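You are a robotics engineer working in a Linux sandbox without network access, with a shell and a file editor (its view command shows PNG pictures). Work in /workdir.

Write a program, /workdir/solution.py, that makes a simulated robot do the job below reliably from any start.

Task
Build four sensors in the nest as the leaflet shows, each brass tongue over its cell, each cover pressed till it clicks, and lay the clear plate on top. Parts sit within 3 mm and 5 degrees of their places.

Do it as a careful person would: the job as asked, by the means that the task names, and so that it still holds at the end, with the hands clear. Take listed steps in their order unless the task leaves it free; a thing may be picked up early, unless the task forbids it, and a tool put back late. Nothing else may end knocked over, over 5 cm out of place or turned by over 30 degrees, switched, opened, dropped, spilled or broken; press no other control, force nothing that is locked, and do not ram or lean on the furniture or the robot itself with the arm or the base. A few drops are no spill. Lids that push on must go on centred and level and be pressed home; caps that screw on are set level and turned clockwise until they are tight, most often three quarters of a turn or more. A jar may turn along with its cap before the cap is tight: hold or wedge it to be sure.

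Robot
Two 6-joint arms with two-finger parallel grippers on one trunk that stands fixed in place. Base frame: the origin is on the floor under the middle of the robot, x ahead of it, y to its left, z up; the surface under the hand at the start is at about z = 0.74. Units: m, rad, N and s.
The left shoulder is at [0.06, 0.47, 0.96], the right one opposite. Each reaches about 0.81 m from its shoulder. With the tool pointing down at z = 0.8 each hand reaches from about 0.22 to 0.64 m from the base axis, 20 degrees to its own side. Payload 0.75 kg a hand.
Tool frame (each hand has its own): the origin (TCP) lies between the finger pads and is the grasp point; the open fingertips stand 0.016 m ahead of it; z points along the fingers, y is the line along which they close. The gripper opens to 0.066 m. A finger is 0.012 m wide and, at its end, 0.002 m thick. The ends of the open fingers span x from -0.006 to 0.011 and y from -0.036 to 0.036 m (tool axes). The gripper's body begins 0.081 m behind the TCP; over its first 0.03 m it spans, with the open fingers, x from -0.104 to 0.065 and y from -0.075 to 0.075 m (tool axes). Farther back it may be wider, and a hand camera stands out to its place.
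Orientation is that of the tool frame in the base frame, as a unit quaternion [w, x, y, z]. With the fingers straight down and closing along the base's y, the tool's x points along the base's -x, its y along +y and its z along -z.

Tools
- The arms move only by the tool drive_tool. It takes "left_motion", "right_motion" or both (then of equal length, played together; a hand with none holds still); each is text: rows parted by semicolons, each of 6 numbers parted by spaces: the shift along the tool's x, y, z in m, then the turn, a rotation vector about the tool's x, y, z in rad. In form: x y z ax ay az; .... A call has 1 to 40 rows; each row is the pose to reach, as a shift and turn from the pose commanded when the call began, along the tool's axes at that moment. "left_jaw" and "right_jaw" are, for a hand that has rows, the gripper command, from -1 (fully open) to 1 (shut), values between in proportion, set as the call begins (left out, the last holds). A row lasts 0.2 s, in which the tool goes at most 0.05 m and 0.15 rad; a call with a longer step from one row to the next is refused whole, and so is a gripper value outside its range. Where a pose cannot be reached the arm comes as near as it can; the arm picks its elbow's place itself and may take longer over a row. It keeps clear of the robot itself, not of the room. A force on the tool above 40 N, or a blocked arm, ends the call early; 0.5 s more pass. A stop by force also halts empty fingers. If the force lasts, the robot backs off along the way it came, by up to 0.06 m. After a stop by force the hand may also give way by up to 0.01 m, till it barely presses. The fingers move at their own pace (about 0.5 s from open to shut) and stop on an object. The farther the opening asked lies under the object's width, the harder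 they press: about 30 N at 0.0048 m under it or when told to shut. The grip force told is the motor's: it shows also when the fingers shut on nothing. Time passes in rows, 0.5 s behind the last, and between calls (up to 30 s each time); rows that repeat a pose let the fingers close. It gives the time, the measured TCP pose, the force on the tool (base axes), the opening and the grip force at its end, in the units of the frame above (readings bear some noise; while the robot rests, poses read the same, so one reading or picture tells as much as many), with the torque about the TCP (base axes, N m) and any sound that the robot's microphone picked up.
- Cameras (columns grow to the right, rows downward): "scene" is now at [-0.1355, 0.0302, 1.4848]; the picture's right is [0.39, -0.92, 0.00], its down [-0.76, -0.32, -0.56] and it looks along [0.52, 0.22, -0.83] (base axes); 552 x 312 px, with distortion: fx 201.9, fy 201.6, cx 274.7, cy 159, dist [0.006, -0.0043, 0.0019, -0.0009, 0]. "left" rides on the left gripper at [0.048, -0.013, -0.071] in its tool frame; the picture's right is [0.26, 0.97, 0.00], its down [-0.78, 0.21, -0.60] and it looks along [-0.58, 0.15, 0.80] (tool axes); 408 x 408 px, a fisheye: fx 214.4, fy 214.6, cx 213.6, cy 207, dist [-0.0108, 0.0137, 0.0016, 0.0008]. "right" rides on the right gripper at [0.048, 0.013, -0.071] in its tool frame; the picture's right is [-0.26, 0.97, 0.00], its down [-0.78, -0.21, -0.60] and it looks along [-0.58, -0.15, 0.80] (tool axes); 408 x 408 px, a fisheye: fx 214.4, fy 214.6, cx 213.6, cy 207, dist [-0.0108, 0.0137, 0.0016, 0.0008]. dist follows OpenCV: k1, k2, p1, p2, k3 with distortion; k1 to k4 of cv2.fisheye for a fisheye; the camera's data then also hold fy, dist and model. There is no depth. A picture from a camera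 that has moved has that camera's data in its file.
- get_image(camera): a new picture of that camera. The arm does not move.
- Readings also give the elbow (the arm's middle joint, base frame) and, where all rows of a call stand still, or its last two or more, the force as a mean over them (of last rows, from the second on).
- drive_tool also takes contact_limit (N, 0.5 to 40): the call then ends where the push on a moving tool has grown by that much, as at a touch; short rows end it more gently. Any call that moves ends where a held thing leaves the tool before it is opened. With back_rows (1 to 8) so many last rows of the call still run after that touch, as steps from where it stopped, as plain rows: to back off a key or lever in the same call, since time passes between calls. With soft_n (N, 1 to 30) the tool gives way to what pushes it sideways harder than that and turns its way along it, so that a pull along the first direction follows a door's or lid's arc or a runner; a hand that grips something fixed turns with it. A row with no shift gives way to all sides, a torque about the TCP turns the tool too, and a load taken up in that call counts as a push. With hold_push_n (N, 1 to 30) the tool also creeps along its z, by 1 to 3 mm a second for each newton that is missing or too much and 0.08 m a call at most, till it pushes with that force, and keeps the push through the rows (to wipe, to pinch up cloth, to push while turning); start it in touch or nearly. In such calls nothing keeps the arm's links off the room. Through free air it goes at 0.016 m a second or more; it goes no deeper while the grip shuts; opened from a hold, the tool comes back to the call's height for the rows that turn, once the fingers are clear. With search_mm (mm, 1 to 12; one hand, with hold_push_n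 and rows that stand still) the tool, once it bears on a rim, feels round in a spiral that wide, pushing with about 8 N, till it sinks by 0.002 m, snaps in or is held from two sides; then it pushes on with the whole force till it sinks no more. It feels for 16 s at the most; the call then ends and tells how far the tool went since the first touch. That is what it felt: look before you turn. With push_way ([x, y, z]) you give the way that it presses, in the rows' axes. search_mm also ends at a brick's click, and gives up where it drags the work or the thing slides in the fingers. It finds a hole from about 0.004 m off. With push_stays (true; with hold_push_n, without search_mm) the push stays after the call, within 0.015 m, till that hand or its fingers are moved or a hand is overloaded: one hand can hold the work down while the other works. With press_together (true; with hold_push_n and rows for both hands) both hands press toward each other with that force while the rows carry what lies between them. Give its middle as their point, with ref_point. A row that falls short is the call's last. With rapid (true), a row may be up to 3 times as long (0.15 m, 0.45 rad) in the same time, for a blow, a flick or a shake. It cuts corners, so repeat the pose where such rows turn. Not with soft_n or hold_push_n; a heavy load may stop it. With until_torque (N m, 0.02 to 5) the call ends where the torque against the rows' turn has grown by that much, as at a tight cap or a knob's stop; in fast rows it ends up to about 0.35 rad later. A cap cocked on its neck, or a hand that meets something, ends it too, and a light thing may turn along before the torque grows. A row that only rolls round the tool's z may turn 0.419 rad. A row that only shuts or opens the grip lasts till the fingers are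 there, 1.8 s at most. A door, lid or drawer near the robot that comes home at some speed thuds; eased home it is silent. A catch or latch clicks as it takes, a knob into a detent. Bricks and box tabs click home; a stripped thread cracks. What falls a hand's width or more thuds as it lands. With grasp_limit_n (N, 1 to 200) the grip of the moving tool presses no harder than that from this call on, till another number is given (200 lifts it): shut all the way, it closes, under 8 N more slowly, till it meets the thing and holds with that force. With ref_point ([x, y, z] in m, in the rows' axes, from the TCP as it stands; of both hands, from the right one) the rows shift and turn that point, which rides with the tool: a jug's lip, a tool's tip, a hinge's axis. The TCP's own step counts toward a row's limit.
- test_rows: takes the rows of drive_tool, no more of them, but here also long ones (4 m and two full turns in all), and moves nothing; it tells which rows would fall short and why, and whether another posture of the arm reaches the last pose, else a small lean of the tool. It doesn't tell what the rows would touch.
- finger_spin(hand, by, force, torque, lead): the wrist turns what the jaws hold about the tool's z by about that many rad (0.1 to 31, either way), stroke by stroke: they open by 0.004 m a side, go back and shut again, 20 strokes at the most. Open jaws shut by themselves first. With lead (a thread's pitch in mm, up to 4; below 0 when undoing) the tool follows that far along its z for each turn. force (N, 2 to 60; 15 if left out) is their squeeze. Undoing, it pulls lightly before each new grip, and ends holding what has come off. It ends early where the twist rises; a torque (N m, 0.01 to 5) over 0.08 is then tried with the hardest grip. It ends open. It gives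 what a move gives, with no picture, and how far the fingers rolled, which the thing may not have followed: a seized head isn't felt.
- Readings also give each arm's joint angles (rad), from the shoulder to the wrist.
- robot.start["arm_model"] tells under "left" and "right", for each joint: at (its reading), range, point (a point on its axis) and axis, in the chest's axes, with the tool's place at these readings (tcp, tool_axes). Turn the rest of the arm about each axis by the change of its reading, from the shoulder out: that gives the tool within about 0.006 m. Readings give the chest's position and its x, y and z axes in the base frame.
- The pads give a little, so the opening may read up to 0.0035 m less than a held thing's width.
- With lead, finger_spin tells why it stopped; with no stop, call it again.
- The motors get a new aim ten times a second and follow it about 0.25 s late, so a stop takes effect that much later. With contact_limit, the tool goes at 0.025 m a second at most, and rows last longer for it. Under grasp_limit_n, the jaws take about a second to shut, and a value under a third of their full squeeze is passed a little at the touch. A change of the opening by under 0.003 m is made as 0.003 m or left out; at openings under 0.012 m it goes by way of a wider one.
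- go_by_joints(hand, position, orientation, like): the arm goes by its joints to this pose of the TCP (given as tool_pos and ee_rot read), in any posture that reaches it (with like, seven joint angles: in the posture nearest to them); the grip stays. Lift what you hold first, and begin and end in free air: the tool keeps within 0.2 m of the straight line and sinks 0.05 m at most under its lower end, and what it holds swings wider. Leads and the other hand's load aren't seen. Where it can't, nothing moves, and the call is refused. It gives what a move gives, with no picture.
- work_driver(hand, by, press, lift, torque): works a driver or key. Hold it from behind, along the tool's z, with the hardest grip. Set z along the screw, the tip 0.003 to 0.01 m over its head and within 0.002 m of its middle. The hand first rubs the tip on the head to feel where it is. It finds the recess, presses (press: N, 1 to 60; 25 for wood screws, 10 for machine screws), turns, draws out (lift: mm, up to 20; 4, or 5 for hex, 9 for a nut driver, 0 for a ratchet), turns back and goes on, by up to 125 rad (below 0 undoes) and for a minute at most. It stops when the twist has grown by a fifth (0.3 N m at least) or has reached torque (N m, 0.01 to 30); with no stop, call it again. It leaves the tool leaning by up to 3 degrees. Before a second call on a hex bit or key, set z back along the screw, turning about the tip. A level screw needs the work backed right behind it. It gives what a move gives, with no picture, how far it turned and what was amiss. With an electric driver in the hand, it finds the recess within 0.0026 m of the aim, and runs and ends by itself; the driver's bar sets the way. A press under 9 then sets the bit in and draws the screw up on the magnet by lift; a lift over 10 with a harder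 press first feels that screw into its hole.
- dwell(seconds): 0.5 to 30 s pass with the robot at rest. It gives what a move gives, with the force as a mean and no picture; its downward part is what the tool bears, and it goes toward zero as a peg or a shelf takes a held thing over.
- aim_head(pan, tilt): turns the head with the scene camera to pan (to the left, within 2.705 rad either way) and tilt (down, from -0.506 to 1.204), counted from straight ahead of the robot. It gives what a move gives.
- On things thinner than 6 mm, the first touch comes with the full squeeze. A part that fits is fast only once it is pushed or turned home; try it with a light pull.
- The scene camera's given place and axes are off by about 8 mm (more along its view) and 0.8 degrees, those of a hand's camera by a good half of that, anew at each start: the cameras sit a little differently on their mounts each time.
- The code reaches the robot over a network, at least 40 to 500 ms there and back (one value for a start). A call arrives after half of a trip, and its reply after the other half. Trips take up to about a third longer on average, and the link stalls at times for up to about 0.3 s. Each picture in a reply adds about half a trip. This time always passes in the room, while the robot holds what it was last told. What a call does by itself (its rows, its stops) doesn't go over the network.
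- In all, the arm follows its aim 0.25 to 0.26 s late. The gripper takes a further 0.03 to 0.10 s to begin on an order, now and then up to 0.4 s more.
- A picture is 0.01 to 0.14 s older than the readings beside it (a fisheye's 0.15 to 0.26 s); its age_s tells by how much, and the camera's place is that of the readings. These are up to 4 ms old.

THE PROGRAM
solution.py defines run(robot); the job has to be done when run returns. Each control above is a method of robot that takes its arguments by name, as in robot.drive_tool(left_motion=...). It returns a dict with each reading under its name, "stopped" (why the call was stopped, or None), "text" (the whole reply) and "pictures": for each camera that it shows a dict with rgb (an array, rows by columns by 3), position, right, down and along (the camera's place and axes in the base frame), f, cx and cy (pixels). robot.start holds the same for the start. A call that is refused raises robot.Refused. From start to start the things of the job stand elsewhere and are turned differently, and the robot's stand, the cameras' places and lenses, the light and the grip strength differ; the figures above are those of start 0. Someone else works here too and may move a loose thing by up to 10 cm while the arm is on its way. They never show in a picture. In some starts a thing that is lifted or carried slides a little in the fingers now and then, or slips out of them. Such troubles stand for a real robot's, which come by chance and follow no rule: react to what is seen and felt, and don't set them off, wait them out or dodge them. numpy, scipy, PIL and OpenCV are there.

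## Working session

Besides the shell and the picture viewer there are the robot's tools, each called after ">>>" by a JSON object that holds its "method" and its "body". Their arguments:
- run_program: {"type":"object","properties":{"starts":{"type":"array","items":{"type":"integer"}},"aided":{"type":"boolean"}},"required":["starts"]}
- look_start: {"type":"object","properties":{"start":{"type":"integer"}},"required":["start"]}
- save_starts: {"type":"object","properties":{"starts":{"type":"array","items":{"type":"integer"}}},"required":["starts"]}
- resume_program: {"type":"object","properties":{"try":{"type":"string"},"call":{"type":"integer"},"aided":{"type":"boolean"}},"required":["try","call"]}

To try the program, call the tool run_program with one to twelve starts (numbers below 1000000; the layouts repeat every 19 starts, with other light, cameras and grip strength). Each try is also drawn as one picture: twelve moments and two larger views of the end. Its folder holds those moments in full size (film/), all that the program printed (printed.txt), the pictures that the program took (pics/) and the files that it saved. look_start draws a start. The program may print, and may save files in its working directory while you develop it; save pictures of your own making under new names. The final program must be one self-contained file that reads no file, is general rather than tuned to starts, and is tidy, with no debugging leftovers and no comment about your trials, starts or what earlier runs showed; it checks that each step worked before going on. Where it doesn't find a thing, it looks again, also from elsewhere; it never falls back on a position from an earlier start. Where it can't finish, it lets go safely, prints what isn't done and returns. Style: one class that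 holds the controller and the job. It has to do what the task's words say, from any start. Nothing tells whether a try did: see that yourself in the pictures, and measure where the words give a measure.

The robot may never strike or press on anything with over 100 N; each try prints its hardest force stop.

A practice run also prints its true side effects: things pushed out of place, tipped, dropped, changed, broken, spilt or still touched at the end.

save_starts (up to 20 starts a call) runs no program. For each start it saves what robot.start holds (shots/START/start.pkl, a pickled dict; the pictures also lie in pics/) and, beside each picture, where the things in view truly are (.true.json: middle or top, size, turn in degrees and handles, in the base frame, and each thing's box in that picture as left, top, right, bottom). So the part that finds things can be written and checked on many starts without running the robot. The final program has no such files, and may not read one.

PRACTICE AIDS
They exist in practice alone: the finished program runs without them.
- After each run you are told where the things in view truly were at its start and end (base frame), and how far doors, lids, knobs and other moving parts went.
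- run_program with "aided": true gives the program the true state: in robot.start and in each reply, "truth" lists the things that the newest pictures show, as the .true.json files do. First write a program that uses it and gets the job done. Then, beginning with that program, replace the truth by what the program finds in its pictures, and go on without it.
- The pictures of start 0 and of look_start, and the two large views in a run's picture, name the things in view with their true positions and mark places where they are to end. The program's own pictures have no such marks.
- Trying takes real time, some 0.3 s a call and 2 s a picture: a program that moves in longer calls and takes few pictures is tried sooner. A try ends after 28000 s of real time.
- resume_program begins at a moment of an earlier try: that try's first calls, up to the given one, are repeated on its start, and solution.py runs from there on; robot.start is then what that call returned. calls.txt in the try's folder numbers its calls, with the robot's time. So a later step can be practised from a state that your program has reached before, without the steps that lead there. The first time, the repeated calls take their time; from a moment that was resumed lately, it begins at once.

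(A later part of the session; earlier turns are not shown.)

>>> {"method": "run_program", "body": {"starts": [5000,5001,5002,5003,5004,5005,5006,5007,5008,5009]}}

```text
start 5000: the program ran to its end; ended at 1519 s after 780 calls; force stops 0; side effects: none; picture: runs/045_start5000/film.png
truly, at the start (base frame, m): sensor nest middle [0.465, 0.04, 0.779], turned -90.0 degrees; sensor shell middle [0.331, 0.251, 0.763], turned -94.0 degrees; button cell middle [0.44, -0.135, 0.761], turned -90.0 degrees; radio module middle [0.542, -0.107, 0.755], turned 7.0 degrees; sensor shell middle [0.333, 0.35, 0.763], turned -171.0 degrees; button cell middle [0.44, -0.193, 0.761], turned -90.0 degrees; radio module middle [0.298, 0.097, 0.755], turned 138.0 degrees; sensor shell middle [0.465, 0.246, 0.763], turned -88.0 degrees; button cell middle [0.44, -0.251, 0.761], turned -90.0 degrees; radio module middle [0.342, -0.358, 0.755], turned -9.0 degrees; sensor shell middle [0.465, 0.357, 0.763], turned -85.0 degrees; button cell middle [0.44, -0.309, 0.761], turned -90.0 degrees; radio module middle [0.469, -0.368, 0.75], turned 23.0 degrees; weight plate middle [0.575, 0.31, 0.776], turned -90.0 degrees; snap cover middle [0.313, -0.031, 0.757], turned 176.0 degrees; snap cover middle [0.515, -0.275, 0.757], turned -90.0 degrees
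truly, at the end (base frame, m): sensor nest middle [0.465, 0.04, 0.779], turned -90.0 degrees; sensor shell middle [0.412, -0.006, 0.777], turned 90.0 degrees; sensor shell middle [0.411, 0.087, 0.777], turned 90.0 degrees; sensor shell middle [0.517, -0.007, 0.777], turned -90.0 degrees; sensor shell middle [0.517, 0.088, 0.777], turned -90.0 degrees; weight plate middle [0.464, 0.041, 0.803], turned -90.0 degrees; snap cover middle [0.431, 0.087, 0.779], turned 90.0 degrees; snap cover middle [0.432, -0.007, 0.779], turned -90.0 degrees; snap cover middle [0.497, 0.088, 0.779], turned -90.0 degrees; snap cover middle [0.497, -0.007, 0.779], turned -90.0 degrees
Setback: the cover is not where it was.
Setback: stopped in row 4 (left hand): the held thing left the tool.
Four sensors are built and the plate lies on top.

start 5001: the program ran to its end; ended at 1769 s after 756 calls; force stops 0; side effects: none; picture: runs/045_start5001/film.png
truly, at the start (base frame, m): sensor nest middle [0.463, 0.036, 0.779], turned -90.0 degrees; sensor shell middle [0.306, -0.06, 0.768], turned -93.0 degrees; button cell middle [0.439, -0.139, 0.761], turned -90.0 degrees; radio module middle [0.591, -0.018, 0.755], turned -79.0 degrees; sensor shell middle [0.318, 0.333, 0.763], turned -177.0 degrees; button cell middle [0.44, -0.197, 0.761], turned -90.0 degrees; radio module middle [0.612, -0.169, 0.755], turned -13.0 degrees; sensor shell middle [0.462, 0.242, 0.763], turned -88.0 degrees; button cell middle [0.44, -0.255, 0.761], turned -90.0 degrees; radio module middle [0.312, -0.275, 0.755], turned 79.0 degrees; sensor shell middle [0.447, 0.453, 0.759], turned 69.0 degrees; button cell middle [0.441, -0.313, 0.761], turned -90.0 degrees; radio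 module middle [0.37, -0.271, 0.755], turned -169.0 degrees; weight plate middle [0.571, 0.307, 0.776], turned -90.0 degrees; snap cover middle [0.515, -0.168, 0.757], turned -90.0 degrees; snap cover middle [0.516, -0.278, 0.757], turned -90.0 degrees
truly, at the end (base frame, m): sensor nest middle [0.463, 0.036, 0.779], turned -89.0 degrees; sensor shell middle [0.517, -0.01, 0.777], turned -89.0 degrees; sensor shell middle [0.41, 0.083, 0.777], turned 91.0 degrees; sensor shell middle [0.516, 0.084, 0.777], turned -89.0 degrees; sensor shell middle [0.41, -0.012, 0.777], turned 91.0 degrees; weight plate middle [0.463, 0.036, 0.803], turned 91.0 degrees; snap cover middle [0.43, -0.012, 0.779], turned -90.0 degrees; snap cover middle [0.496, -0.01, 0.779], turned 91.0 degrees; snap cover middle [0.496, 0.084, 0.779], turned 91.0 degrees; snap cover middle [0.43, 0.083, 0.779], turned -89.0 degrees
Setback: the shell is not where it was.
Four sensors are built and the plate lies on top.

start 5002: the program ran to its end; ended at 1372 s after 710 calls; force stops 0; side effects: none; picture: runs/045_start5002/film.png
truly, at the start (base frame, m): sensor nest middle [0.458, 0.002, 0.779], turned -88.0 degrees; sensor shell middle [0.346, 0.201, 0.763], turned -92.0 degrees; button cell middle [0.44, -0.174, 0.761], turned -88.0 degrees; radio module middle [0.314, -0.336, 0.755], turned 8.0 degrees; sensor shell middle [0.34, 0.322, 0.763], turned 39.0 degrees; button cell middle [0.443, -0.232, 0.761], turned -88.0 degrees; radio module middle [0.578, -0.162, 0.755], turned -129.0 degrees; sensor shell middle [0.451, 0.207, 0.763], turned -86.0 degrees; button cell middle [0.445, -0.29, 0.761], turned -88.0 degrees; radio module middle [0.393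, -0.339, 0.755], turned -164.0 degrees; sensor shell middle [0.457, 0.337, 0.763], turned -177.0 degrees; button cell middle [0.448, -0.348, 0.761], turned -88.0 degrees; radio module middle [0.309, -0.224, 0.755], turned 105.0 degrees; weight plate middle [0.557, 0.276, 0.776], turned -88.0 degrees; snap cover middle [0.319, -0.031, 0.757], turned -122.0 degrees; snap cover middle [0.521, -0.311, 0.757], turned -88.0 degrees
truly, at the end (base frame, m): sensor nest middle [0.458, 0.002, 0.779], turned -88.0 degrees; sensor shell middle [0.407, -0.048, 0.777], turned 92.0 degrees; sensor shell middle [0.513, -0.043, 0.777], turned -88.0 degrees; sensor shell middle [0.509, 0.051, 0.777], turned -88.0 degrees; sensor shell middle [0.402, 0.047, 0.777], turned 92.0 degrees; weight plate middle [0.458, 0.003, 0.803], turned 92.0 degrees; snap cover middle [0.489, 0.05, 0.779], turned -88.0 degrees; snap cover middle [0.427, -0.047, 0.779], turned -87.0 degrees; snap cover middle [0.423, 0.048, 0.779], turned -88.0 degrees; snap cover middle [0.493, -0.044, 0.779], turned 92.0 degrees
Setback: the cover is not where it was.
Setback: the cell is not where it was.
Four sensors are built and the plate lies on top.

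start 5003: the program ran to its end; ended at 1545 s after 787 calls; force stops 0; side effects: none; picture: runs/045_start5003/film.png
truly, at the start (base frame, m): sensor nest middle [0.515, 0.04, 0.779], turned -90.0 degrees; sensor shell middle [0.396, 0.238, 0.763], turned -72.0 degrees; button cell middle [0.49, -0.135, 0.761], turned -90.0 degrees; radio module middle [0.349, -0.316, 0.755], turned -38.0 degrees; sensor shell middle [0.376, 0.434, 0.766], turned -170.0 degrees; button cell middle [0.49, -0.193, 0.761], turned -90.0 degrees; radio module middle [0.355, 0.13, 0.755], turned 7.0 degrees; sensor shell middle [0.515, 0.246, 0.763], turned -88.0 degrees; button cell middle [0.49, -0.251, 0.761], turned -90.0 degrees; radio module middle [0.378, -0.209, 0.755], turned -115.0 degrees; sensor shell middle [0.515, 0.406, 0.763], turned -137.0 degrees; button cell middle [0.49, -0.309, 0.761], turned -90.0 degrees; radio module middle [0.441, -0.291, 0.755], turned 31.0 degrees; weight plate middle [0.625, 0.31, 0.776], turned -90.0 degrees; snap cover middle [0.555, -0.134, 0.757], turned -54.0 degrees; snap cover middle [0.565, -0.275, 0.757], turned -90.0 degrees
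truly, at the end (base frame, m): sensor nest middle [0.491, 0.029, 0.779], turned -78.0 degrees; sensor shell middle [0.448, -0.028, 0.777], turned 102.0 degrees; sensor shell middle [0.552, -0.007, 0.777], turned -78.0 degrees; sensor shell middle [0.533, 0.086, 0.777], turned -78.0 degrees; sensor shell middle [0.429, 0.065, 0.777], turned 102.0 degrees; weight plate middle [0.491, 0.029, 0.803], turned -79.0 degrees; snap cover middle [0.532, -0.011, 0.779], turned -79.0 degrees; snap cover middle [0.468, -0.024, 0.779], turned 102.0 degrees; snap cover middle [0.449, 0.069, 0.779], turned 101.0 degrees; snap cover middle [0.513, 0.082, 0.779], turned 102.0 degrees
Setback: stopped in row 5 (left hand): the held thing left the tool.
Four sensors are built and the plate lies on top.

start 5004: the program ran to its end; ended at 1493 s after 688 calls; force stops 0; side effects: none; picture: runs/045_start5004/film.png
truly, at the start (base frame, m): sensor nest middle [0.445, 0.029, 0.779], turned 14.0 degrees; sensor shell middle [0.364, 0.247, 0.763], turned -95.0 degrees; button cell middle [0.44, -0.132, 0.761], turned -91.0 degrees; radio module middle [0.291, -0.162, 0.749], turned -88.0 degrees; sensor shell middle [0.344, 0.349, 0.763], turned 99.0 degrees; button cell middle [0.439, -0.19, 0.761], turned -91.0 degrees; radio module middle [0.317, -0.226, 0.755], turned 112.0 degrees; sensor shell middle [0.467, 0.313, 0.763], turned -66.0 degrees; button cell middle [0.439, -0.248, 0.761], turned -91.0 degrees; radio module middle [0.389, -0.336, 0.755], turned 93.0 degrees; sensor shell middle [0.474, 0.453, 0.76], turned 63.0 degrees; button cell middle [0.438, -0.306, 0.761], turned -91.0 degrees; radio module middle [0.298, -0.292, 0.755], turned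 -49.0 degrees; weight plate middle [0.579, 0.312, 0.776], turned -91.0 degrees; snap cover middle [0.51, -0.13, 0.757], turned 24.0 degrees; snap cover middle [0.514, -0.273, 0.757], turned -91.0 degrees
truly, at the end (base frame, m): sensor nest middle [0.445, 0.029, 0.779], turned 14.0 degrees; sensor shell middle [0.412, -0.034, 0.777], turned -166.0 degrees; sensor shell middle [0.477, 0.092, 0.777], turned 14.0 degrees; sensor shell middle [0.388, 0.069, 0.777], turned 14.0 degrees; sensor shell middle [0.503, -0.012, 0.777], turned -166.0 degrees; weight plate middle [0.445, 0.028, 0.803], turned -166.0 degrees; snap cover middle [0.407, -0.015, 0.779], turned 13.0 degrees; snap cover middle [0.392, 0.049, 0.779], turned 14.0 degrees; snap cover middle [0.482, 0.072, 0.779], turned 14.0 degrees; snap cover middle [0.498, 0.008, 0.779], turned -166.0 degrees
Four sensors are built and the plate lies on top.

start 5005: the program ran to its end; ended at 1708 s after 852 calls; force stops 0; side effects: none; picture: runs/045_start5005/film.png
truly, at the start (base frame, m): sensor nest middle [0.515, -0.01, 0.779], turned -90.0 degrees; sensor shell middle [0.41, 0.194, 0.763], turned -94.0 degrees; button cell middle [0.49, -0.185, 0.761], turned -90.0 degrees; radio module middle [0.647, -0.101, 0.755], turned -23.0 degrees; sensor shell middle [0.42, 0.304, 0.763], turned 7.0 degrees; button cell middle [0.49, -0.243, 0.761], turned -90.0 degrees; radio module middle [0.433, -0.264, 0.755], turned -4.0 degrees; sensor shell middle [0.515, 0.196, 0.763], turned -88.0 degrees; button cell middle [0.49, -0.301, 0.761], turned -90.0 degrees; radio module middle [0.403, -0.419, 0.749], turned 32.0 degrees; sensor shell middle [0.515, 0.307, 0.763], turned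 -85.0 degrees; button cell middle [0.49, -0.359, 0.761], turned -90.0 degrees; radio module middle [0.362, -0.296, 0.755], turned 155.0 degrees; weight plate middle [0.625, 0.26, 0.776], turned -90.0 degrees; snap cover middle [0.505, -0.419, 0.754], turned 3.0 degrees; snap cover middle [0.544, -0.337, 0.757], turned -110.0 degrees
truly, at the end (base frame, m): sensor nest middle [0.484, -0.007, 0.778], turned -88.0 degrees; sensor shell middle [0.433, -0.056, 0.776], turned 92.0 degrees; sensor shell middle [0.429, 0.038, 0.776], turned 92.0 degrees; sensor shell middle [0.539, -0.052, 0.776], turned -88.0 degrees; sensor shell middle [0.535, 0.042, 0.776], turned -88.0 degrees; weight plate middle [0.483, -0.006, 0.802], turned -88.0 degrees; snap cover middle [0.515, 0.041, 0.779], turned 92.0 degrees; snap cover middle [0.453, -0.055, 0.779], turned -88.0 degrees; snap cover middle [0.45, 0.039, 0.779], turned -88.0 degrees; snap cover middle [0.518, -0.053, 0.779], turned -88.0 degrees
Setback: the module is not where it was.
Setback: the module is not where it was.
Four sensors are built and the plate lies on top.

start 5006: the program ran to its end; ended at 1432 s after 795 calls; force stops 0; side effects: none; picture: runs/045_start5006/film.png
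truly, at the start (base frame, m): sensor nest middle [0.397, -0.091, 0.779], turned 177.0 degrees; sensor shell middle [0.354, 0.106, 0.763], turned 74.0 degrees; button cell middle [0.431, -0.222, 0.761], turned -88.0 degrees; radio module middle [0.301, -0.26, 0.755], turned -37.0 degrees; sensor shell middle [0.335, 0.264, 0.763], turned -89.0 degrees; button cell middle [0.433, -0.28, 0.761], turned -88.0 degrees; radio module middle [0.575, -0.17, 0.755], turned -146.0 degrees; sensor shell middle [0.444, 0.215, 0.763], turned 79.0 degrees; button cell middle [0.435, -0.338, 0.761], turned -88.0 degrees; radio module middle [0.525, -0.23, 0.755], turned 71.0 degrees; sensor shell middle [0.342, 0.376, 0.753], turned 12.0 degrees; button cell middle [0.437, -0.396, 0.761], turned -88.0 degrees; radio module middle [0.368, -0.419, 0.755], turned 133.0 degrees; weight plate middle [0.551, 0.227, 0.776], turned -88.0 degrees; snap cover middle [0.303, -0.351, 0.757], turned -86.0 degrees; snap cover middle [0.511, -0.36, 0.757], turned -88.0 degrees
truly, at the end (base frame, m): sensor nest middle [0.397, -0.09, 0.779], turned 177.0 degrees; sensor shell middle [0.353, -0.035, 0.777], turned -3.0 degrees; sensor shell middle [0.347, -0.141, 0.777], turned 177.0 degrees; sensor shell middle [0.446, -0.039, 0.777], turned -3.0 degrees; sensor shell middle [0.441, -0.145, 0.777], turned 177.0 degrees; weight plate middle [0.396, -0.089, 0.803], turned -3.0 degrees; snap cover middle [0.445, -0.06, 0.779], turned -2.0 degrees; snap cover middle [0.348, -0.121, 0.779], turned 177.0 degrees; snap cover middle [0.442, -0.125, 0.779], turned 177.0 degrees; snap cover middle [0.352, -0.055, 0.779], turned 178.0 degrees
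Setback: the module does not sit right.
Setback: the module's seat is out of this grip's reach.
Four sensors are built and the plate lies on top.

start 5007: the program ran to its end; ended at 1411 s after 780 calls; force stops 0; side effects: none; picture: runs/045_start5007/film.png
truly, at the start (base frame, m): sensor nest middle [0.515, -0.11, 0.779], turned -90.0 degrees; sensor shell middle [0.41, 0.094, 0.763], turned -94.0 degrees; button cell middle [0.49, -0.285, 0.761], turned -90.0 degrees; radio module middle [0.39, 0.016, 0.755], turned -134.0 degrees; sensor shell middle [0.41, 0.205, 0.763], turned -91.0 degrees; button cell middle [0.49, -0.343, 0.761], turned -90.0 degrees; radio module middle [0.368, -0.056, 0.755], turned -60.0 degrees; sensor shell middle [0.515, 0.096, 0.763], turned -88.0 degrees; button cell middle [0.49, -0.401, 0.761], turned -90.0 degrees; radio module middle [0.636, -0.221, 0.755], turned -169.0 degrees; sensor shell middle [0.513, 0.226, 0.763], turned 33.0 degrees; button cell middle [0.49, -0.459, 0.761], turned -90.0 degrees; radio module middle [0.413, -0.486, 0.755], turned -136.0 degrees; weight plate middle [0.625, 0.16, 0.776], turned -90.0 degrees; snap cover middle [0.565, -0.315, 0.757], turned -90.0 degrees; snap cover middle [0.565, -0.425, 0.757], turned -90.0 degrees
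truly, at the end (base frame, m): sensor nest middle [0.515, -0.11, 0.779], turned -90.0 degrees; sensor shell middle [0.568, -0.156, 0.777], turned -90.0 degrees; sensor shell middle [0.462, -0.157, 0.777], turned 90.0 degrees; sensor shell middle [0.462, -0.063, 0.777], turned 90.0 degrees; sensor shell middle [0.569, -0.063, 0.777], turned -90.0 degrees; weight plate middle [0.515, -0.111, 0.803], turned -90.0 degrees; snap cover middle [0.548, -0.063, 0.779], turned 91.0 degrees; snap cover middle [0.548, -0.156, 0.779], turned 91.0 degrees; snap cover middle [0.483, -0.157, 0.779], turned -90.0 degrees; snap cover middle [0.482, -0.063, 0.779], turned -90.0 degrees
Four sensors are built and the plate lies on top.

start 5008: the program ran to its end; ended at 1280 s after 682 calls; force stops 0; side effects: none; picture: runs/045_start5008/film.png
truly, at the start (base frame, m): sensor nest middle [0.445, 0.018, 0.779], turned -3.0 degrees; sensor shell middle [0.346, 0.196, 0.763], turned -107.0 degrees; button cell middle [0.436, -0.14, 0.761], turned -90.0 degrees; radio module middle [0.309, -0.257, 0.755], turned -79.0 degrees; sensor shell middle [0.354, 0.35, 0.763], turned -91.0 degrees; button cell middle [0.436, -0.198, 0.761], turned -90.0 degrees; radio module middle [0.446, -0.367, 0.755], turned 73.0 degrees; sensor shell middle [0.463, 0.225, 0.763], turned 169.0 degrees; button cell middle [0.436, -0.256, 0.761], turned -90.0 degrees; radio module middle [0.31, -0.19, 0.755], turned -178.0 degrees; sensor shell middle [0.422, 0.441, 0.762], turned 86.0 degrees; button cell middle [0.437, -0.314, 0.761], turned -90.0 degrees; radio module middle [0.362, -0.251, 0.755], turned -13.0 degrees; weight plate middle [0.569, 0.306, 0.776], turned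 -90.0 degrees; snap cover middle [0.511, -0.169, 0.757], turned -90.0 degrees; snap cover middle [0.511, -0.279, 0.757], turned -90.0 degrees
truly, at the end (base frame, m): sensor nest middle [0.445, 0.018, 0.779], turned -3.0 degrees; sensor shell middle [0.402, 0.074, 0.777], turned -3.0 degrees; sensor shell middle [0.395, -0.033, 0.777], turned 177.0 degrees; sensor shell middle [0.495, 0.069, 0.777], turned -3.0 degrees; sensor shell middle [0.489, -0.038, 0.777], turned 177.0 degrees; weight plate middle [0.446, 0.019, 0.803], turned 177.0 degrees; snap cover middle [0.396, -0.012, 0.779], turned 177.0 degrees; snap cover middle [0.4, 0.053, 0.779], turned -2.0 degrees; snap cover middle [0.494, 0.048, 0.779], turned -3.0 degrees; snap cover middle [0.49, -0.017, 0.779], turned 178.0 degrees
Setback: the shell is not where it was.
Four sensors are built and the plate lies on top.

start 5009: the program ran to its end; ended at 1599 s after 843 calls; force stops 0; side effects: none; picture: runs/045_start5009/film.png
truly, at the start (base frame, m): sensor nest middle [0.449, 0.075, 0.779], turned 92.0 degrees; sensor shell middle [0.353, 0.258, 0.763], turned -93.0 degrees; button cell middle [0.44, -0.119, 0.761], turned -89.0 degrees; radio module middle [0.301, 0.005, 0.755], turned 44.0 degrees; sensor shell middle [0.35, 0.369, 0.763], turned -90.0 degrees; button cell middle [0.441, -0.177, 0.761], turned -89.0 degrees; radio module middle [0.336, -0.225, 0.755], turned -92.0 degrees; sensor shell middle [0.454, 0.28, 0.763], turned 179.0 degrees; button cell middle [0.443, -0.235, 0.761], turned -89.0 degrees; radio module middle [0.378, -0.095, 0.755], turned 129.0 degrees; sensor shell middle [0.453, 0.387, 0.763], turned -176.0 degrees; button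 cell middle [0.444, -0.293, 0.761], turned -89.0 degrees; radio module middle [0.323, -0.322, 0.755], turned -146.0 degrees; weight plate middle [0.566, 0.329, 0.776], turned -89.0 degrees; snap cover middle [0.521, -0.132, 0.757], turned 128.0 degrees; snap cover middle [0.518, -0.257, 0.757], turned -89.0 degrees
truly, at the end (base frame, m): sensor nest middle [0.449, 0.074, 0.779], turned 92.0 degrees; sensor shell middle [0.501, 0.122, 0.777], turned -88.0 degrees; sensor shell middle [0.505, 0.03, 0.777], turned -88.0 degrees; sensor shell middle [0.397, 0.026, 0.777], turned 91.0 degrees; sensor shell middle [0.395, 0.12, 0.777], turned 92.0 degrees; weight plate middle [0.449, 0.075, 0.803], turned 92.0 degrees; snap cover middle [0.484, 0.029, 0.779], turned -88.0 degrees; snap cover middle [0.418, 0.026, 0.779], turned 92.0 degrees; snap cover middle [0.481, 0.122, 0.779], turned 91.0 degrees; snap cover middle [0.415, 0.121, 0.779], turned -88.0 degrees
Setback: the module is not where it was.
Setback: the fingers were held up.
Setback: the cover needs another grip.
Four sensors are built and the plate lies on top.
```

View /workdir/runs/045_start5003/film.png

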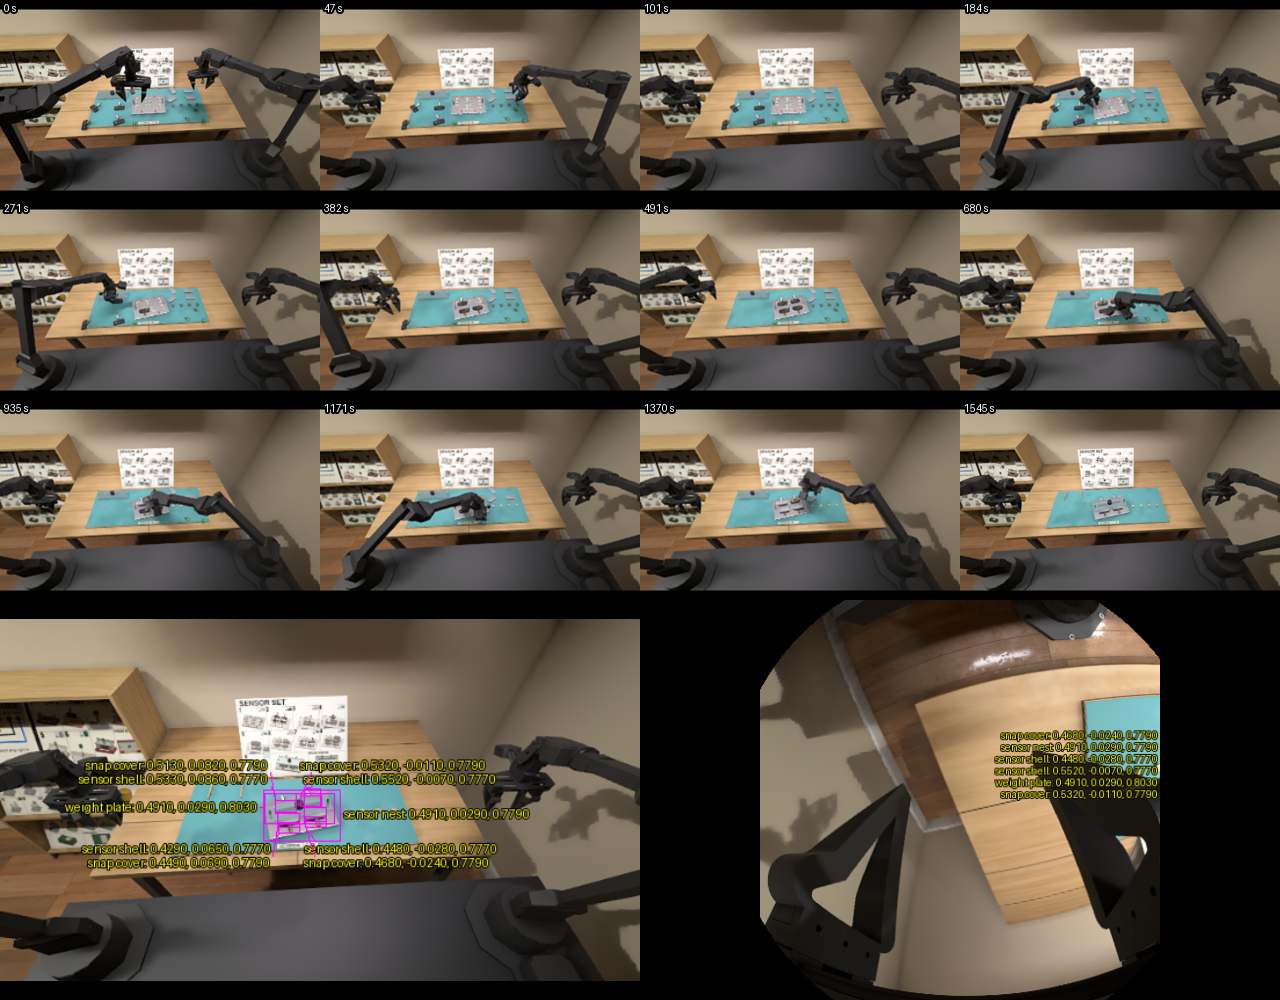

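```bash
cd /workdir && ls runs/045_start5003 runs/045_start5003/film && ls runs/045_start5003/pics | wc -l && grep -n "left the tool" runs/045_*/calls.txt | cut -c1-250; df -h /workdir | tail -1
```

```text
runs/045_start5003:
calls.txt
film
film.png
pics
printed.txt
solution.py

runs/045_start5003/film:
00_0s.png
01_47s.png
02_101s.png
03_184s.png
04_271s.png
05_382s.png
06_491s.png
07_680s.png
08_935s.png
09_1171s.png
10_1370s.png
11_1545s.png
346
/dev/vda        252G   13G   69G  16% /
```

```bash
cd /workdir && head -c 1500 runs/045_start5003/calls.txt; echo; ls runs/045_start5003/pics | head -6; grep -c snap runs/045_*/calls.txt; grep -n -i "stop\|thud\|heard" runs/045_*/calls.txt | cut -c1-200 | head -30
```

```text
1 2.3 s go_by_joints
2 3.9 s go_by_joints
3 8.4 s drive_tool
4 8.5 s get_image
5 11.4 s drive_tool
6 11.6 s get_image
7 15.3 s drive_tool
8 15.5 s get_image
9 20.2 s drive_tool
10 20.4 s get_image
11 22.9 s drive_tool
12 23.0 s get_image
13 28.8 s drive_tool
14 28.9 s get_image
15 33.1 s drive_tool
16 33.2 s get_image
17 39.2 s drive_tool
18 43.6 s drive_tool
19 43.7 s get_image
20 46.7 s drive_tool
21 46.8 s get_image
22 50.6 s drive_tool
23 50.7 s get_image
24 55.5 s drive_tool
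25 55.6 s get_image
26 58.3 s drive_tool
27 58.4 s get_image
28 64.2 s drive_tool
29 64.3 s get_image
30 68.4 s drive_tool
31 68.5 s get_image
32 74.9 s drive_tool
33 75.0 s get_image
34 79.0 s drive_tool
35 79.1 s get_image
36 83.6 s drive_tool
37 83.8 s get_image
38 87.9 s drive_tool
39 88.0 s get_image
40 91.6 s drive_tool
41 91.7 s get_image
42 100.5 s drive_tool
43 101.3 s drive_tool
44 109.8 s drive_tool
45 109.9 s get_image
46 113.9 s drive_tool
47 114.0 s get_image
48 118.6 s drive_tool
49 118.7 s get_image
50 122.9 s drive_tool
51 123.0 s get_image
52 130.0 s drive_tool
53 130.1 s get_image
54 162.8 s drive_tool
55 163.0 s get_image
56 164.6 s drive_tool
57 166.0 s drive_tool
58 167.8 s drive_tool
59 169.3 s drive_tool
60 170.9 s drive_tool
61 174.0 s drive_tool
62 175.6 s drive_tool
63 177.1 s drive_tool
64 178.5 s drive_tool
65 179.9 s drive_tool
66 181.4 s drive_tool
67 182.8 s drive_tool
68 184.5 s drive_tool
69 186.3 s drive_tool
70 193.6 s drive_tool
71 193.7 s get_image
72 204.4 s dri
000_left.json
000_left.png
000_right.json
000_right.png
000_scene.json
000_scene.png
runs/045_start5000/calls.txt:0
runs/045_start5001/calls.txt:0
runs/045_start5002/calls.txt:0
runs/045_start5003/calls.txt:0
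runs/045_start5004/calls.txt:0
runs/045_start5005/calls.txt:0
runs/045_start5006/calls.txt:0
runs/045_start5007/calls.txt:0
runs/045_start5008/calls.txt:0
runs/045_start5009/calls.txt:0
```

```bash
cd /workdir && cat > dev/inside.py <<'E'
"""montage of the pictures that best show three tongues over three cells, per unaided run"""
import sys,glob,os,cv2,numpy as np
tiles=[]
for run in sorted(glob.glob('runs/%s*'%sys.argv[1])):
    P=sorted(p for p in glob.glob(run+'/pics/*.png') if 'scene' not in p)
    best=(0,None,None)
    for p in P[int(len(P)*.6):int(len(P)*.92)]:
        im=cv2.imread(p); h=cv2.cvtColor(im,cv2.COLOR_BGR2HSV).astype(int)
        gold=((h[...,0]>=19)&(h[...,0]<=32)&(h[...,1]>95)&(h[...,2]>110)).astype(np.uint8)
        n,l,s,c=cv2.connectedComponentsWithStats(gold)
        dark=cv2.blur((h[...,2]<75).astype(np.float32),(31,31))
        k=[i for i in range(1,n) if 40<s[i,4]<900 and np.hypot(*(c[i]-(204,190)))<140 and dark[int(c[i][1]),int(c[i][0])]>.15]
        if len(k)>=3:
            a=sorted(s[k,4])[-3]
            if a>best[0]: best=(a,p,c[k].mean(0))
    a,p,c=best
    if p is None: print(run,'none'); continue
    x,y=np.clip(c,125,283).astype(int)
    t=cv2.resize(cv2.imread(p)[y-125:y+125,x-125:x+125],(380,380),interpolation=cv2.INTER_CUBIC)
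    cv2.putText(t,run[-4:]+' '+os.path.basename(p)[:-4],(4,16),0,.5,(0,255,255),1); tiles.append(t)
while len(tiles)%4: tiles.append(tiles[0]*0)
cv2.imwrite('tmp/m.png',np.vstack([np.hstack(tiles[i:i+4]) for i in range(0,len(tiles),4)]))
E
python3 dev/inside.py 045
```

```text
runs/045_start5001 none
runs/045_start5002 none
runs/045_start5003 none
runs/045_start5004 none
runs/045_start5005 none
runs/045_start5007 none
runs/045_start5008 none
runs/045_start5009 none
```

View /workdir/tmp/m.png

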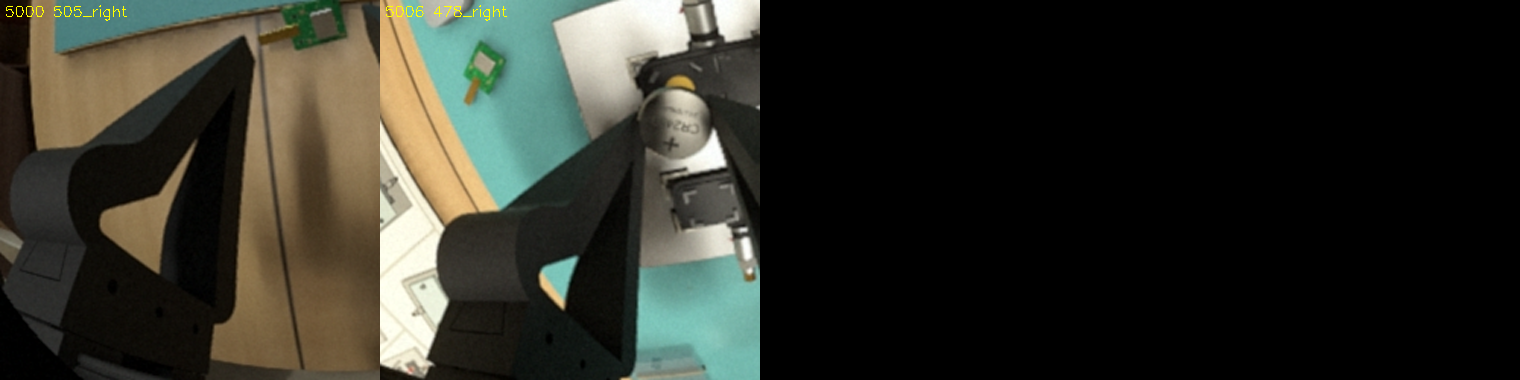

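```bash
cd /workdir && cat > dev/inside.py <<'E'
"""montage of the pictures that best show three modules in their shells (late) and the first one (early), per run"""
import sys,glob,os,cv2,numpy as np
def boards(p):
    im=cv2.imread(p); h=cv2.cvtColor(cv2.GaussianBlur(im,(0,0),.8),cv2.COLOR_BGR2HSV).astype(int)
    green=((h[...,0]>=50)&(h[...,0]<=80)&(h[...,1]>95)&(h[...,2]>30)).astype(np.uint8)
    green=cv2.morphologyEx(green,cv2.MORPH_CLOSE,np.ones((5,5),np.uint8))
    n,l,s,c=cv2.connectedComponentsWithStats(green); out=[]
    for i in range(1,n):
        if 120<s[i,4]<4000:
            m=(l==i).astype(np.uint8); r=(cv2.dilate(m,np.ones((13,13),np.uint8))>0)&(cv2.dilate(m,np.ones((7,7),np.uint8))==0)
            if (h[r][:,1]>85).mean()<.35: out.append((s[i,4],c[i]))
    return out
tiles=[]
for run in sorted(glob.glob('runs/%s*'%sys.argv[1])):
    P=sorted(p for p in glob.glob(run+'/pics/*.png') if 'scene' not in p)
    B=[boards(p) for p in P]
    late=[k for k in range(len(P)) if len(B[k])>=3 and k>.55*len(P)]
    if not late: print(run,'none'); continue
    k=max(late,key=lambda k:sorted(a for a,_ in B[k])[-3]+ (k-late[0])*40*(k-late[0]<14))
    x,y=np.clip(np.mean([c for _,c in B[k]],0),140,268).astype(int)
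    t=cv2.resize(cv2.imread(P[k])[y-140:y+140,x-140:x+140],(380,380),interpolation=cv2.INTER_CUBIC)
    cv2.putText(t,run[-4:]+' '+os.path.basename(P[k])[:-4],(4,16),0,.5,(0,255,255),1); tiles.append(t)
while len(tiles)%4: tiles.append(tiles[0]*0)
cv2.imwrite('tmp/m.png',np.vstack([np.hstack(tiles[i:i+4]) for i in range(0,len(tiles),4)]))
E
python3 dev/inside.py 045
```

```text
runs/045_start5004 none
runs/045_start5005 none
runs/045_start5006 none
```

View /workdir/tmp/m.png

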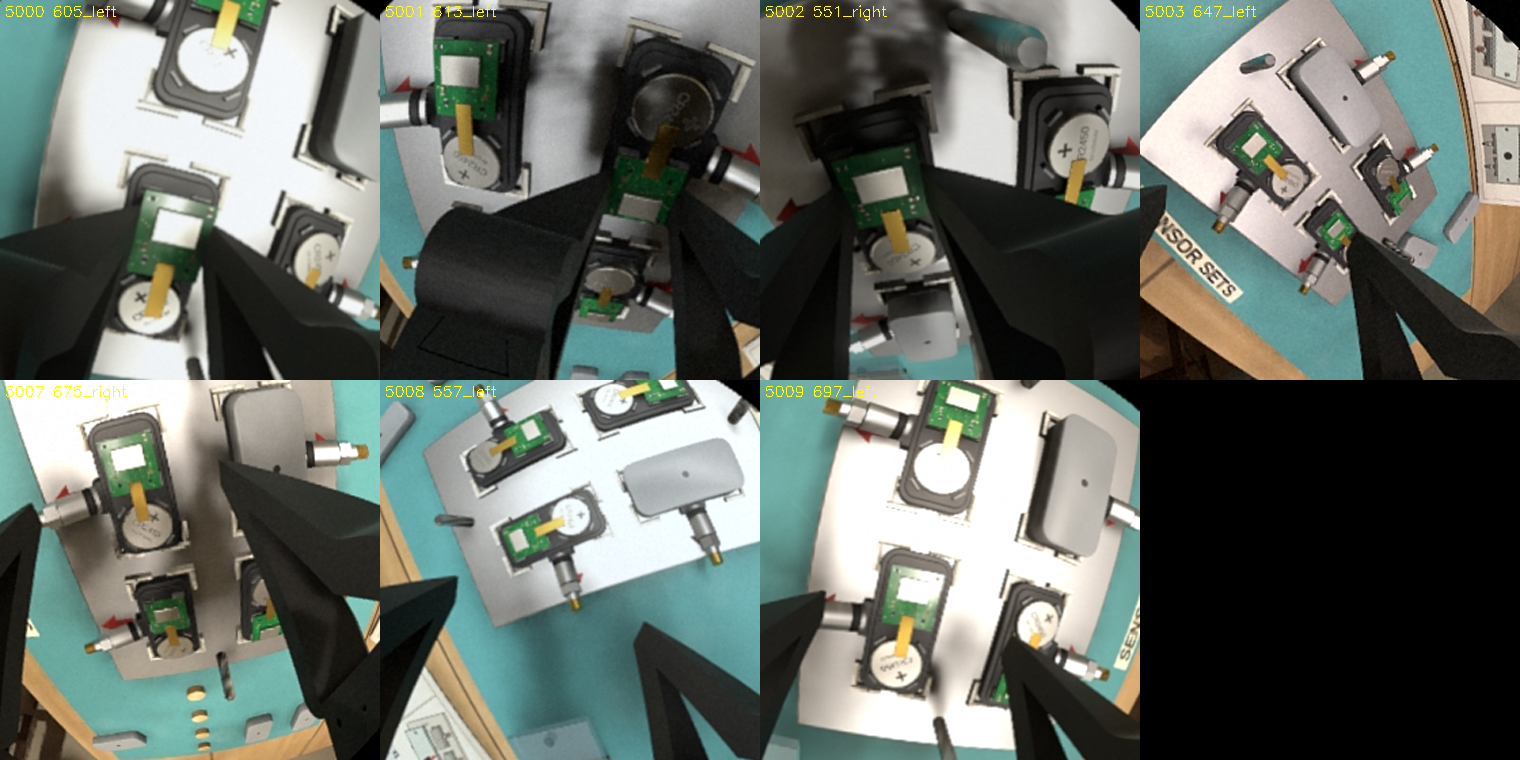

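```bash
cd /workdir && cat > dev/strip.py <<'E'
"""dev/strip.py RUN A B [step] [size]: contact sheet of a run's own pictures between two calls"""
import sys,glob,os,cv2,numpy as np
run,a,b=sys.argv[1],int(sys.argv[2]),int(sys.argv[3]); step=int(sys.argv[4]) if len(sys.argv)>4 else 1; S=int(sys.argv[5]) if len(sys.argv)>5 else 200
P=[p for p in sorted(glob.glob('runs/%s/pics/*.png'%run)) if 'scene' not in p and a<=int(os.path.basename(p).split('_')[0])<=b][::step]
T=[]
for p in P:
    t=cv2.resize(cv2.imread(p),(S,S),interpolation=cv2.INTER_AREA); cv2.putText(t,os.path.basename(p)[:-4],(2,12),0,.4,(0,255,255),1); T.append(t)
n=1600//S
while len(T)%n: T.append(T[0]*0)
cv2.imwrite(sys.argv[6] if len(sys.argv)>6 else 'tmp/m.png',np.vstack([np.hstack(T[i:i+n]) for i in range(0,len(T),n)]))
E
python3 dev/strip.py 045_start5004 540 600 1 200 tmp/a.png; python3 dev/strip.py 045_start5005 700 760 1 200 tmp/b.png; python3 dev/strip.py 045_start5006 640 700 1 200 tmp/c.png; python3 -c "
import cv2,numpy as np
cv2.imwrite('tmp/m.png',np.vstack([cv2.imread('tmp/%s.png'%k) for k in 'abc']))"
```

```text
(no output)
```

View /workdir/tmp/m.png

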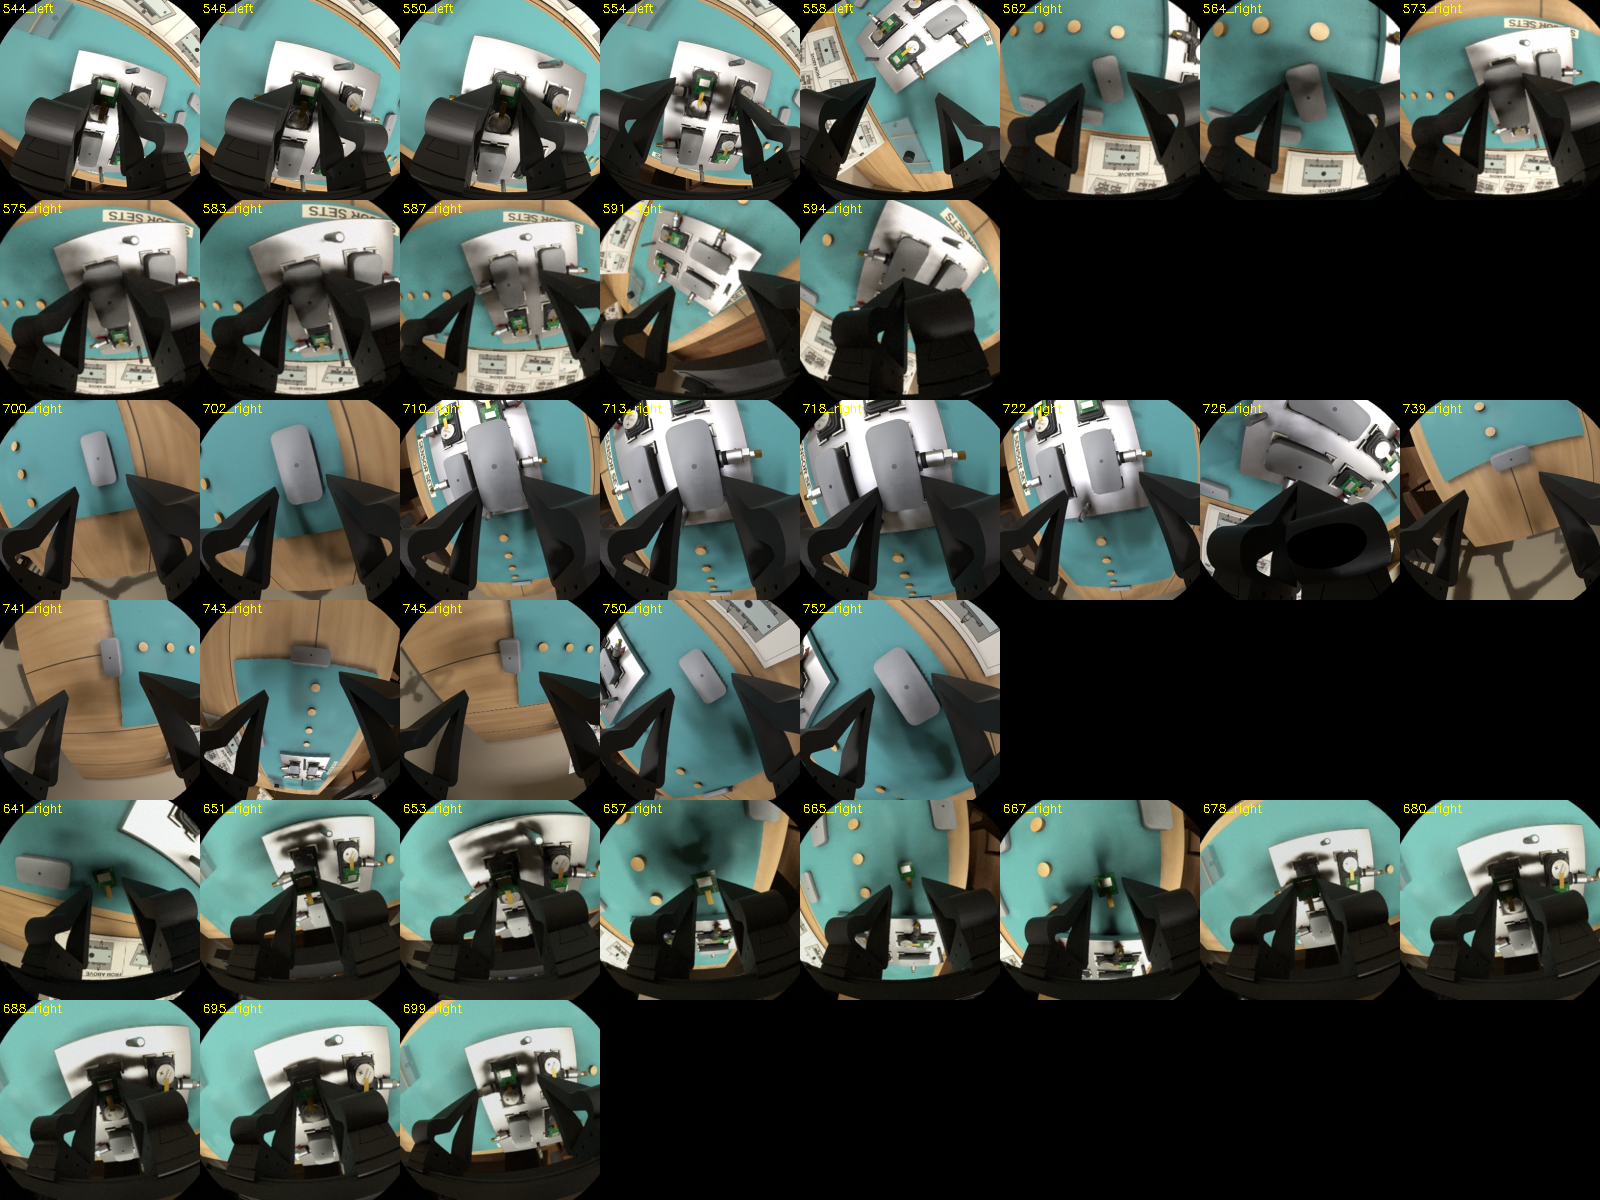

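```bash
cd /workdir && python3 dev/strip.py 045_start5000 715 780 1 200 tmp/a.png; python3 dev/strip.py 045_start5003 725 790 1 200 tmp/b.png; python3 -c "
import cv2,numpy as np
cv2.imwrite('tmp/m.png',np.vstack([cv2.imread('tmp/%s.png'%k) for k in 'ab']))"; grep -n go_by runs/045_start5000/calls.txt runs/045_start5003/calls.txt
```

```text
runs/045_start5000/calls.txt:1:1 2.1 s go_by_joints
runs/045_start5000/calls.txt:2:2 4.1 s go_by_joints
runs/045_start5000/calls.txt:741:741 1442.0 s go_by_joints
runs/045_start5003/calls.txt:1:1 2.3 s go_by_joints
runs/045_start5003/calls.txt:2:2 3.9 s go_by_joints
runs/045_start5003/calls.txt:189:189 400.1 s go_by_joints
```

View /workdir/tmp/m.png

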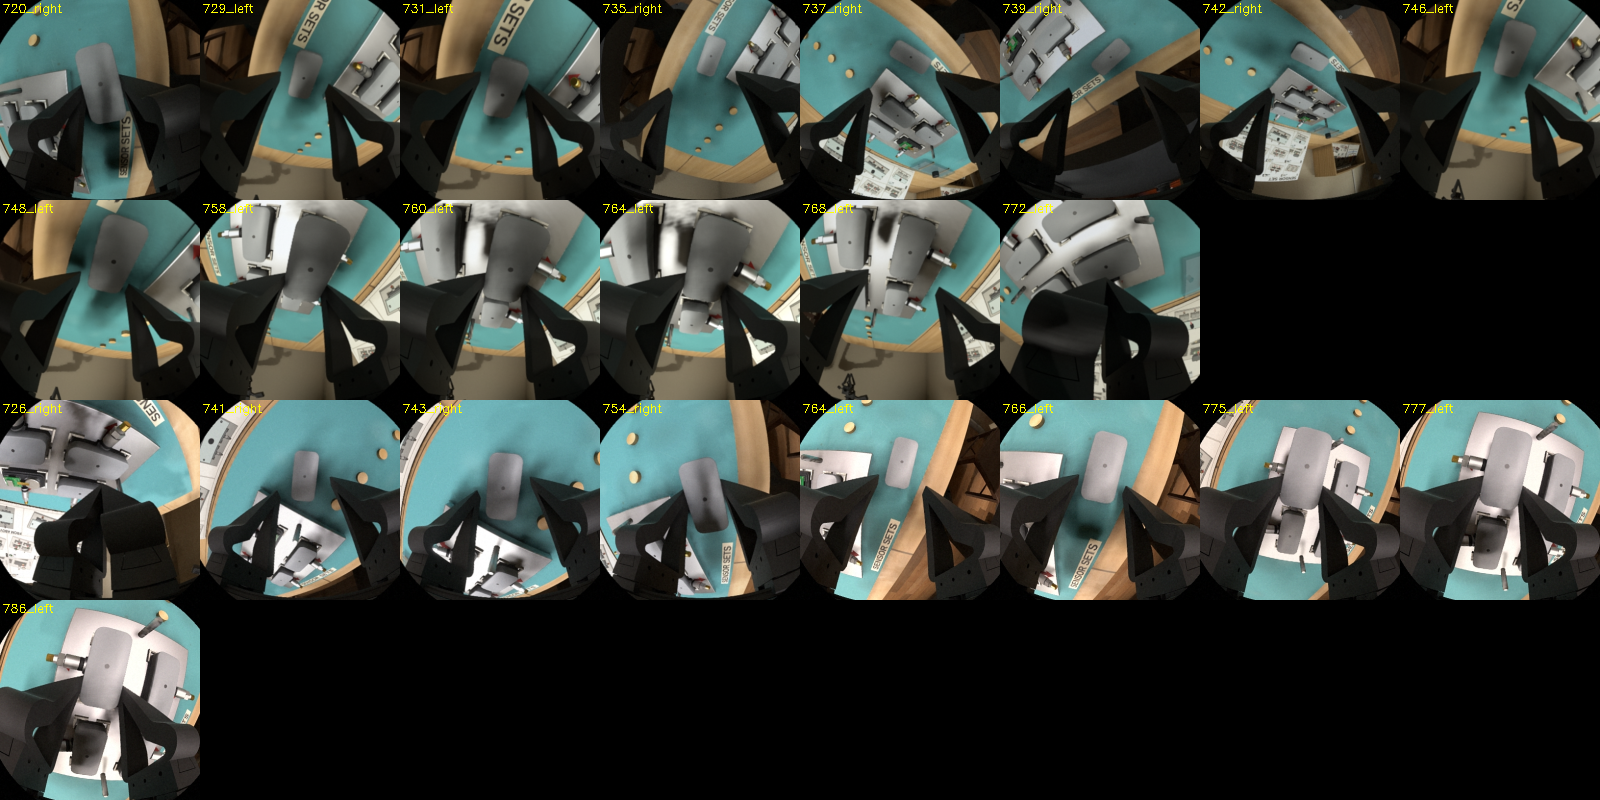

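```bash
cd /workdir && ls runs/045_start5000/pics/*.png | tail -14 | xargs -n1 basename | tr '\n' ' '; echo; sed -n 725,780p runs/045_start5000/calls.txt | grep get_image | tr '\n' ';'; echo; python3 - <<'E'
import glob,os
for run,c in (('045_start5000',741),('045_start5003',189)):
    calls=[int(l.split()[0]) for l in open('runs/%s/calls.txt'%run) if 'get_image' in l]
    P=[os.path.basename(p) for p in sorted(glob.glob('runs/%s/pics/*.png'%run)) if not os.path.basename(p).startswith('000')]
    print(run,len(calls),len(P),[(a,b) for a,b in zip(calls,P) if abs(a-c)<25])
E
```

```text
772_left.png 787_left.png 789_left.png 799_left.png 801_left.png 803_left.png 805_left.png 807_left.png 809_left.png 817_left.png 819_left.png 824_left.png 830_left.png 835_left.png 
731 1427.0 s get_image;733 1429.4 s get_image;743 1443.7 s get_image;745 1448.1 s get_image;747 1452.7 s get_image;749 1457.3 s get_image;751 1469.1 s get_image;753 1471.3 s get_image;761 1484.0 s get_image;763 1485.4 s get_image;767 1492.2 s get_image;773 1501.6 s get_image;778 1508.9 s get_image;
045_start5000 184 184 [(717, '772_left.png'), (731, '787_left.png'), (733, '789_left.png'), (743, '799_left.png'), (745, '801_left.png'), (747, '803_left.png'), (749, '805_left.png'), (751, '807_left.png'), (753, '809_left.png'), (761, '817_left.png'), (763, '819_left.png')]
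045_start5003 170 170 [(165, '193_left.png'), (169, '198_left.png'), (171, '200_left.png'), (173, '202_left.png'), (175, '204_left.png'), (178, '208_left.png'), (180, '210_left.png'), (191, '222_left.png'), (193, '224_left.png'), (195, '226_left.png'), (197, '228_left.png'), (200, '232_left.png'), (202, '234_left.png'), (213, '246_left.png')]
```

```bash
cd /workdir && python3 dev/strip.py 045_start5000 787 835 1 200 tmp/a.png; python3 dev/strip.py 045_start5003 200 262 1 200 tmp/b.png; python3 -c "
import cv2,numpy as np
cv2.imwrite('tmp/m.png',np.vstack([cv2.imread('tmp/%s.png'%k) for k in 'ab']))"
```

```text
(no output)
```

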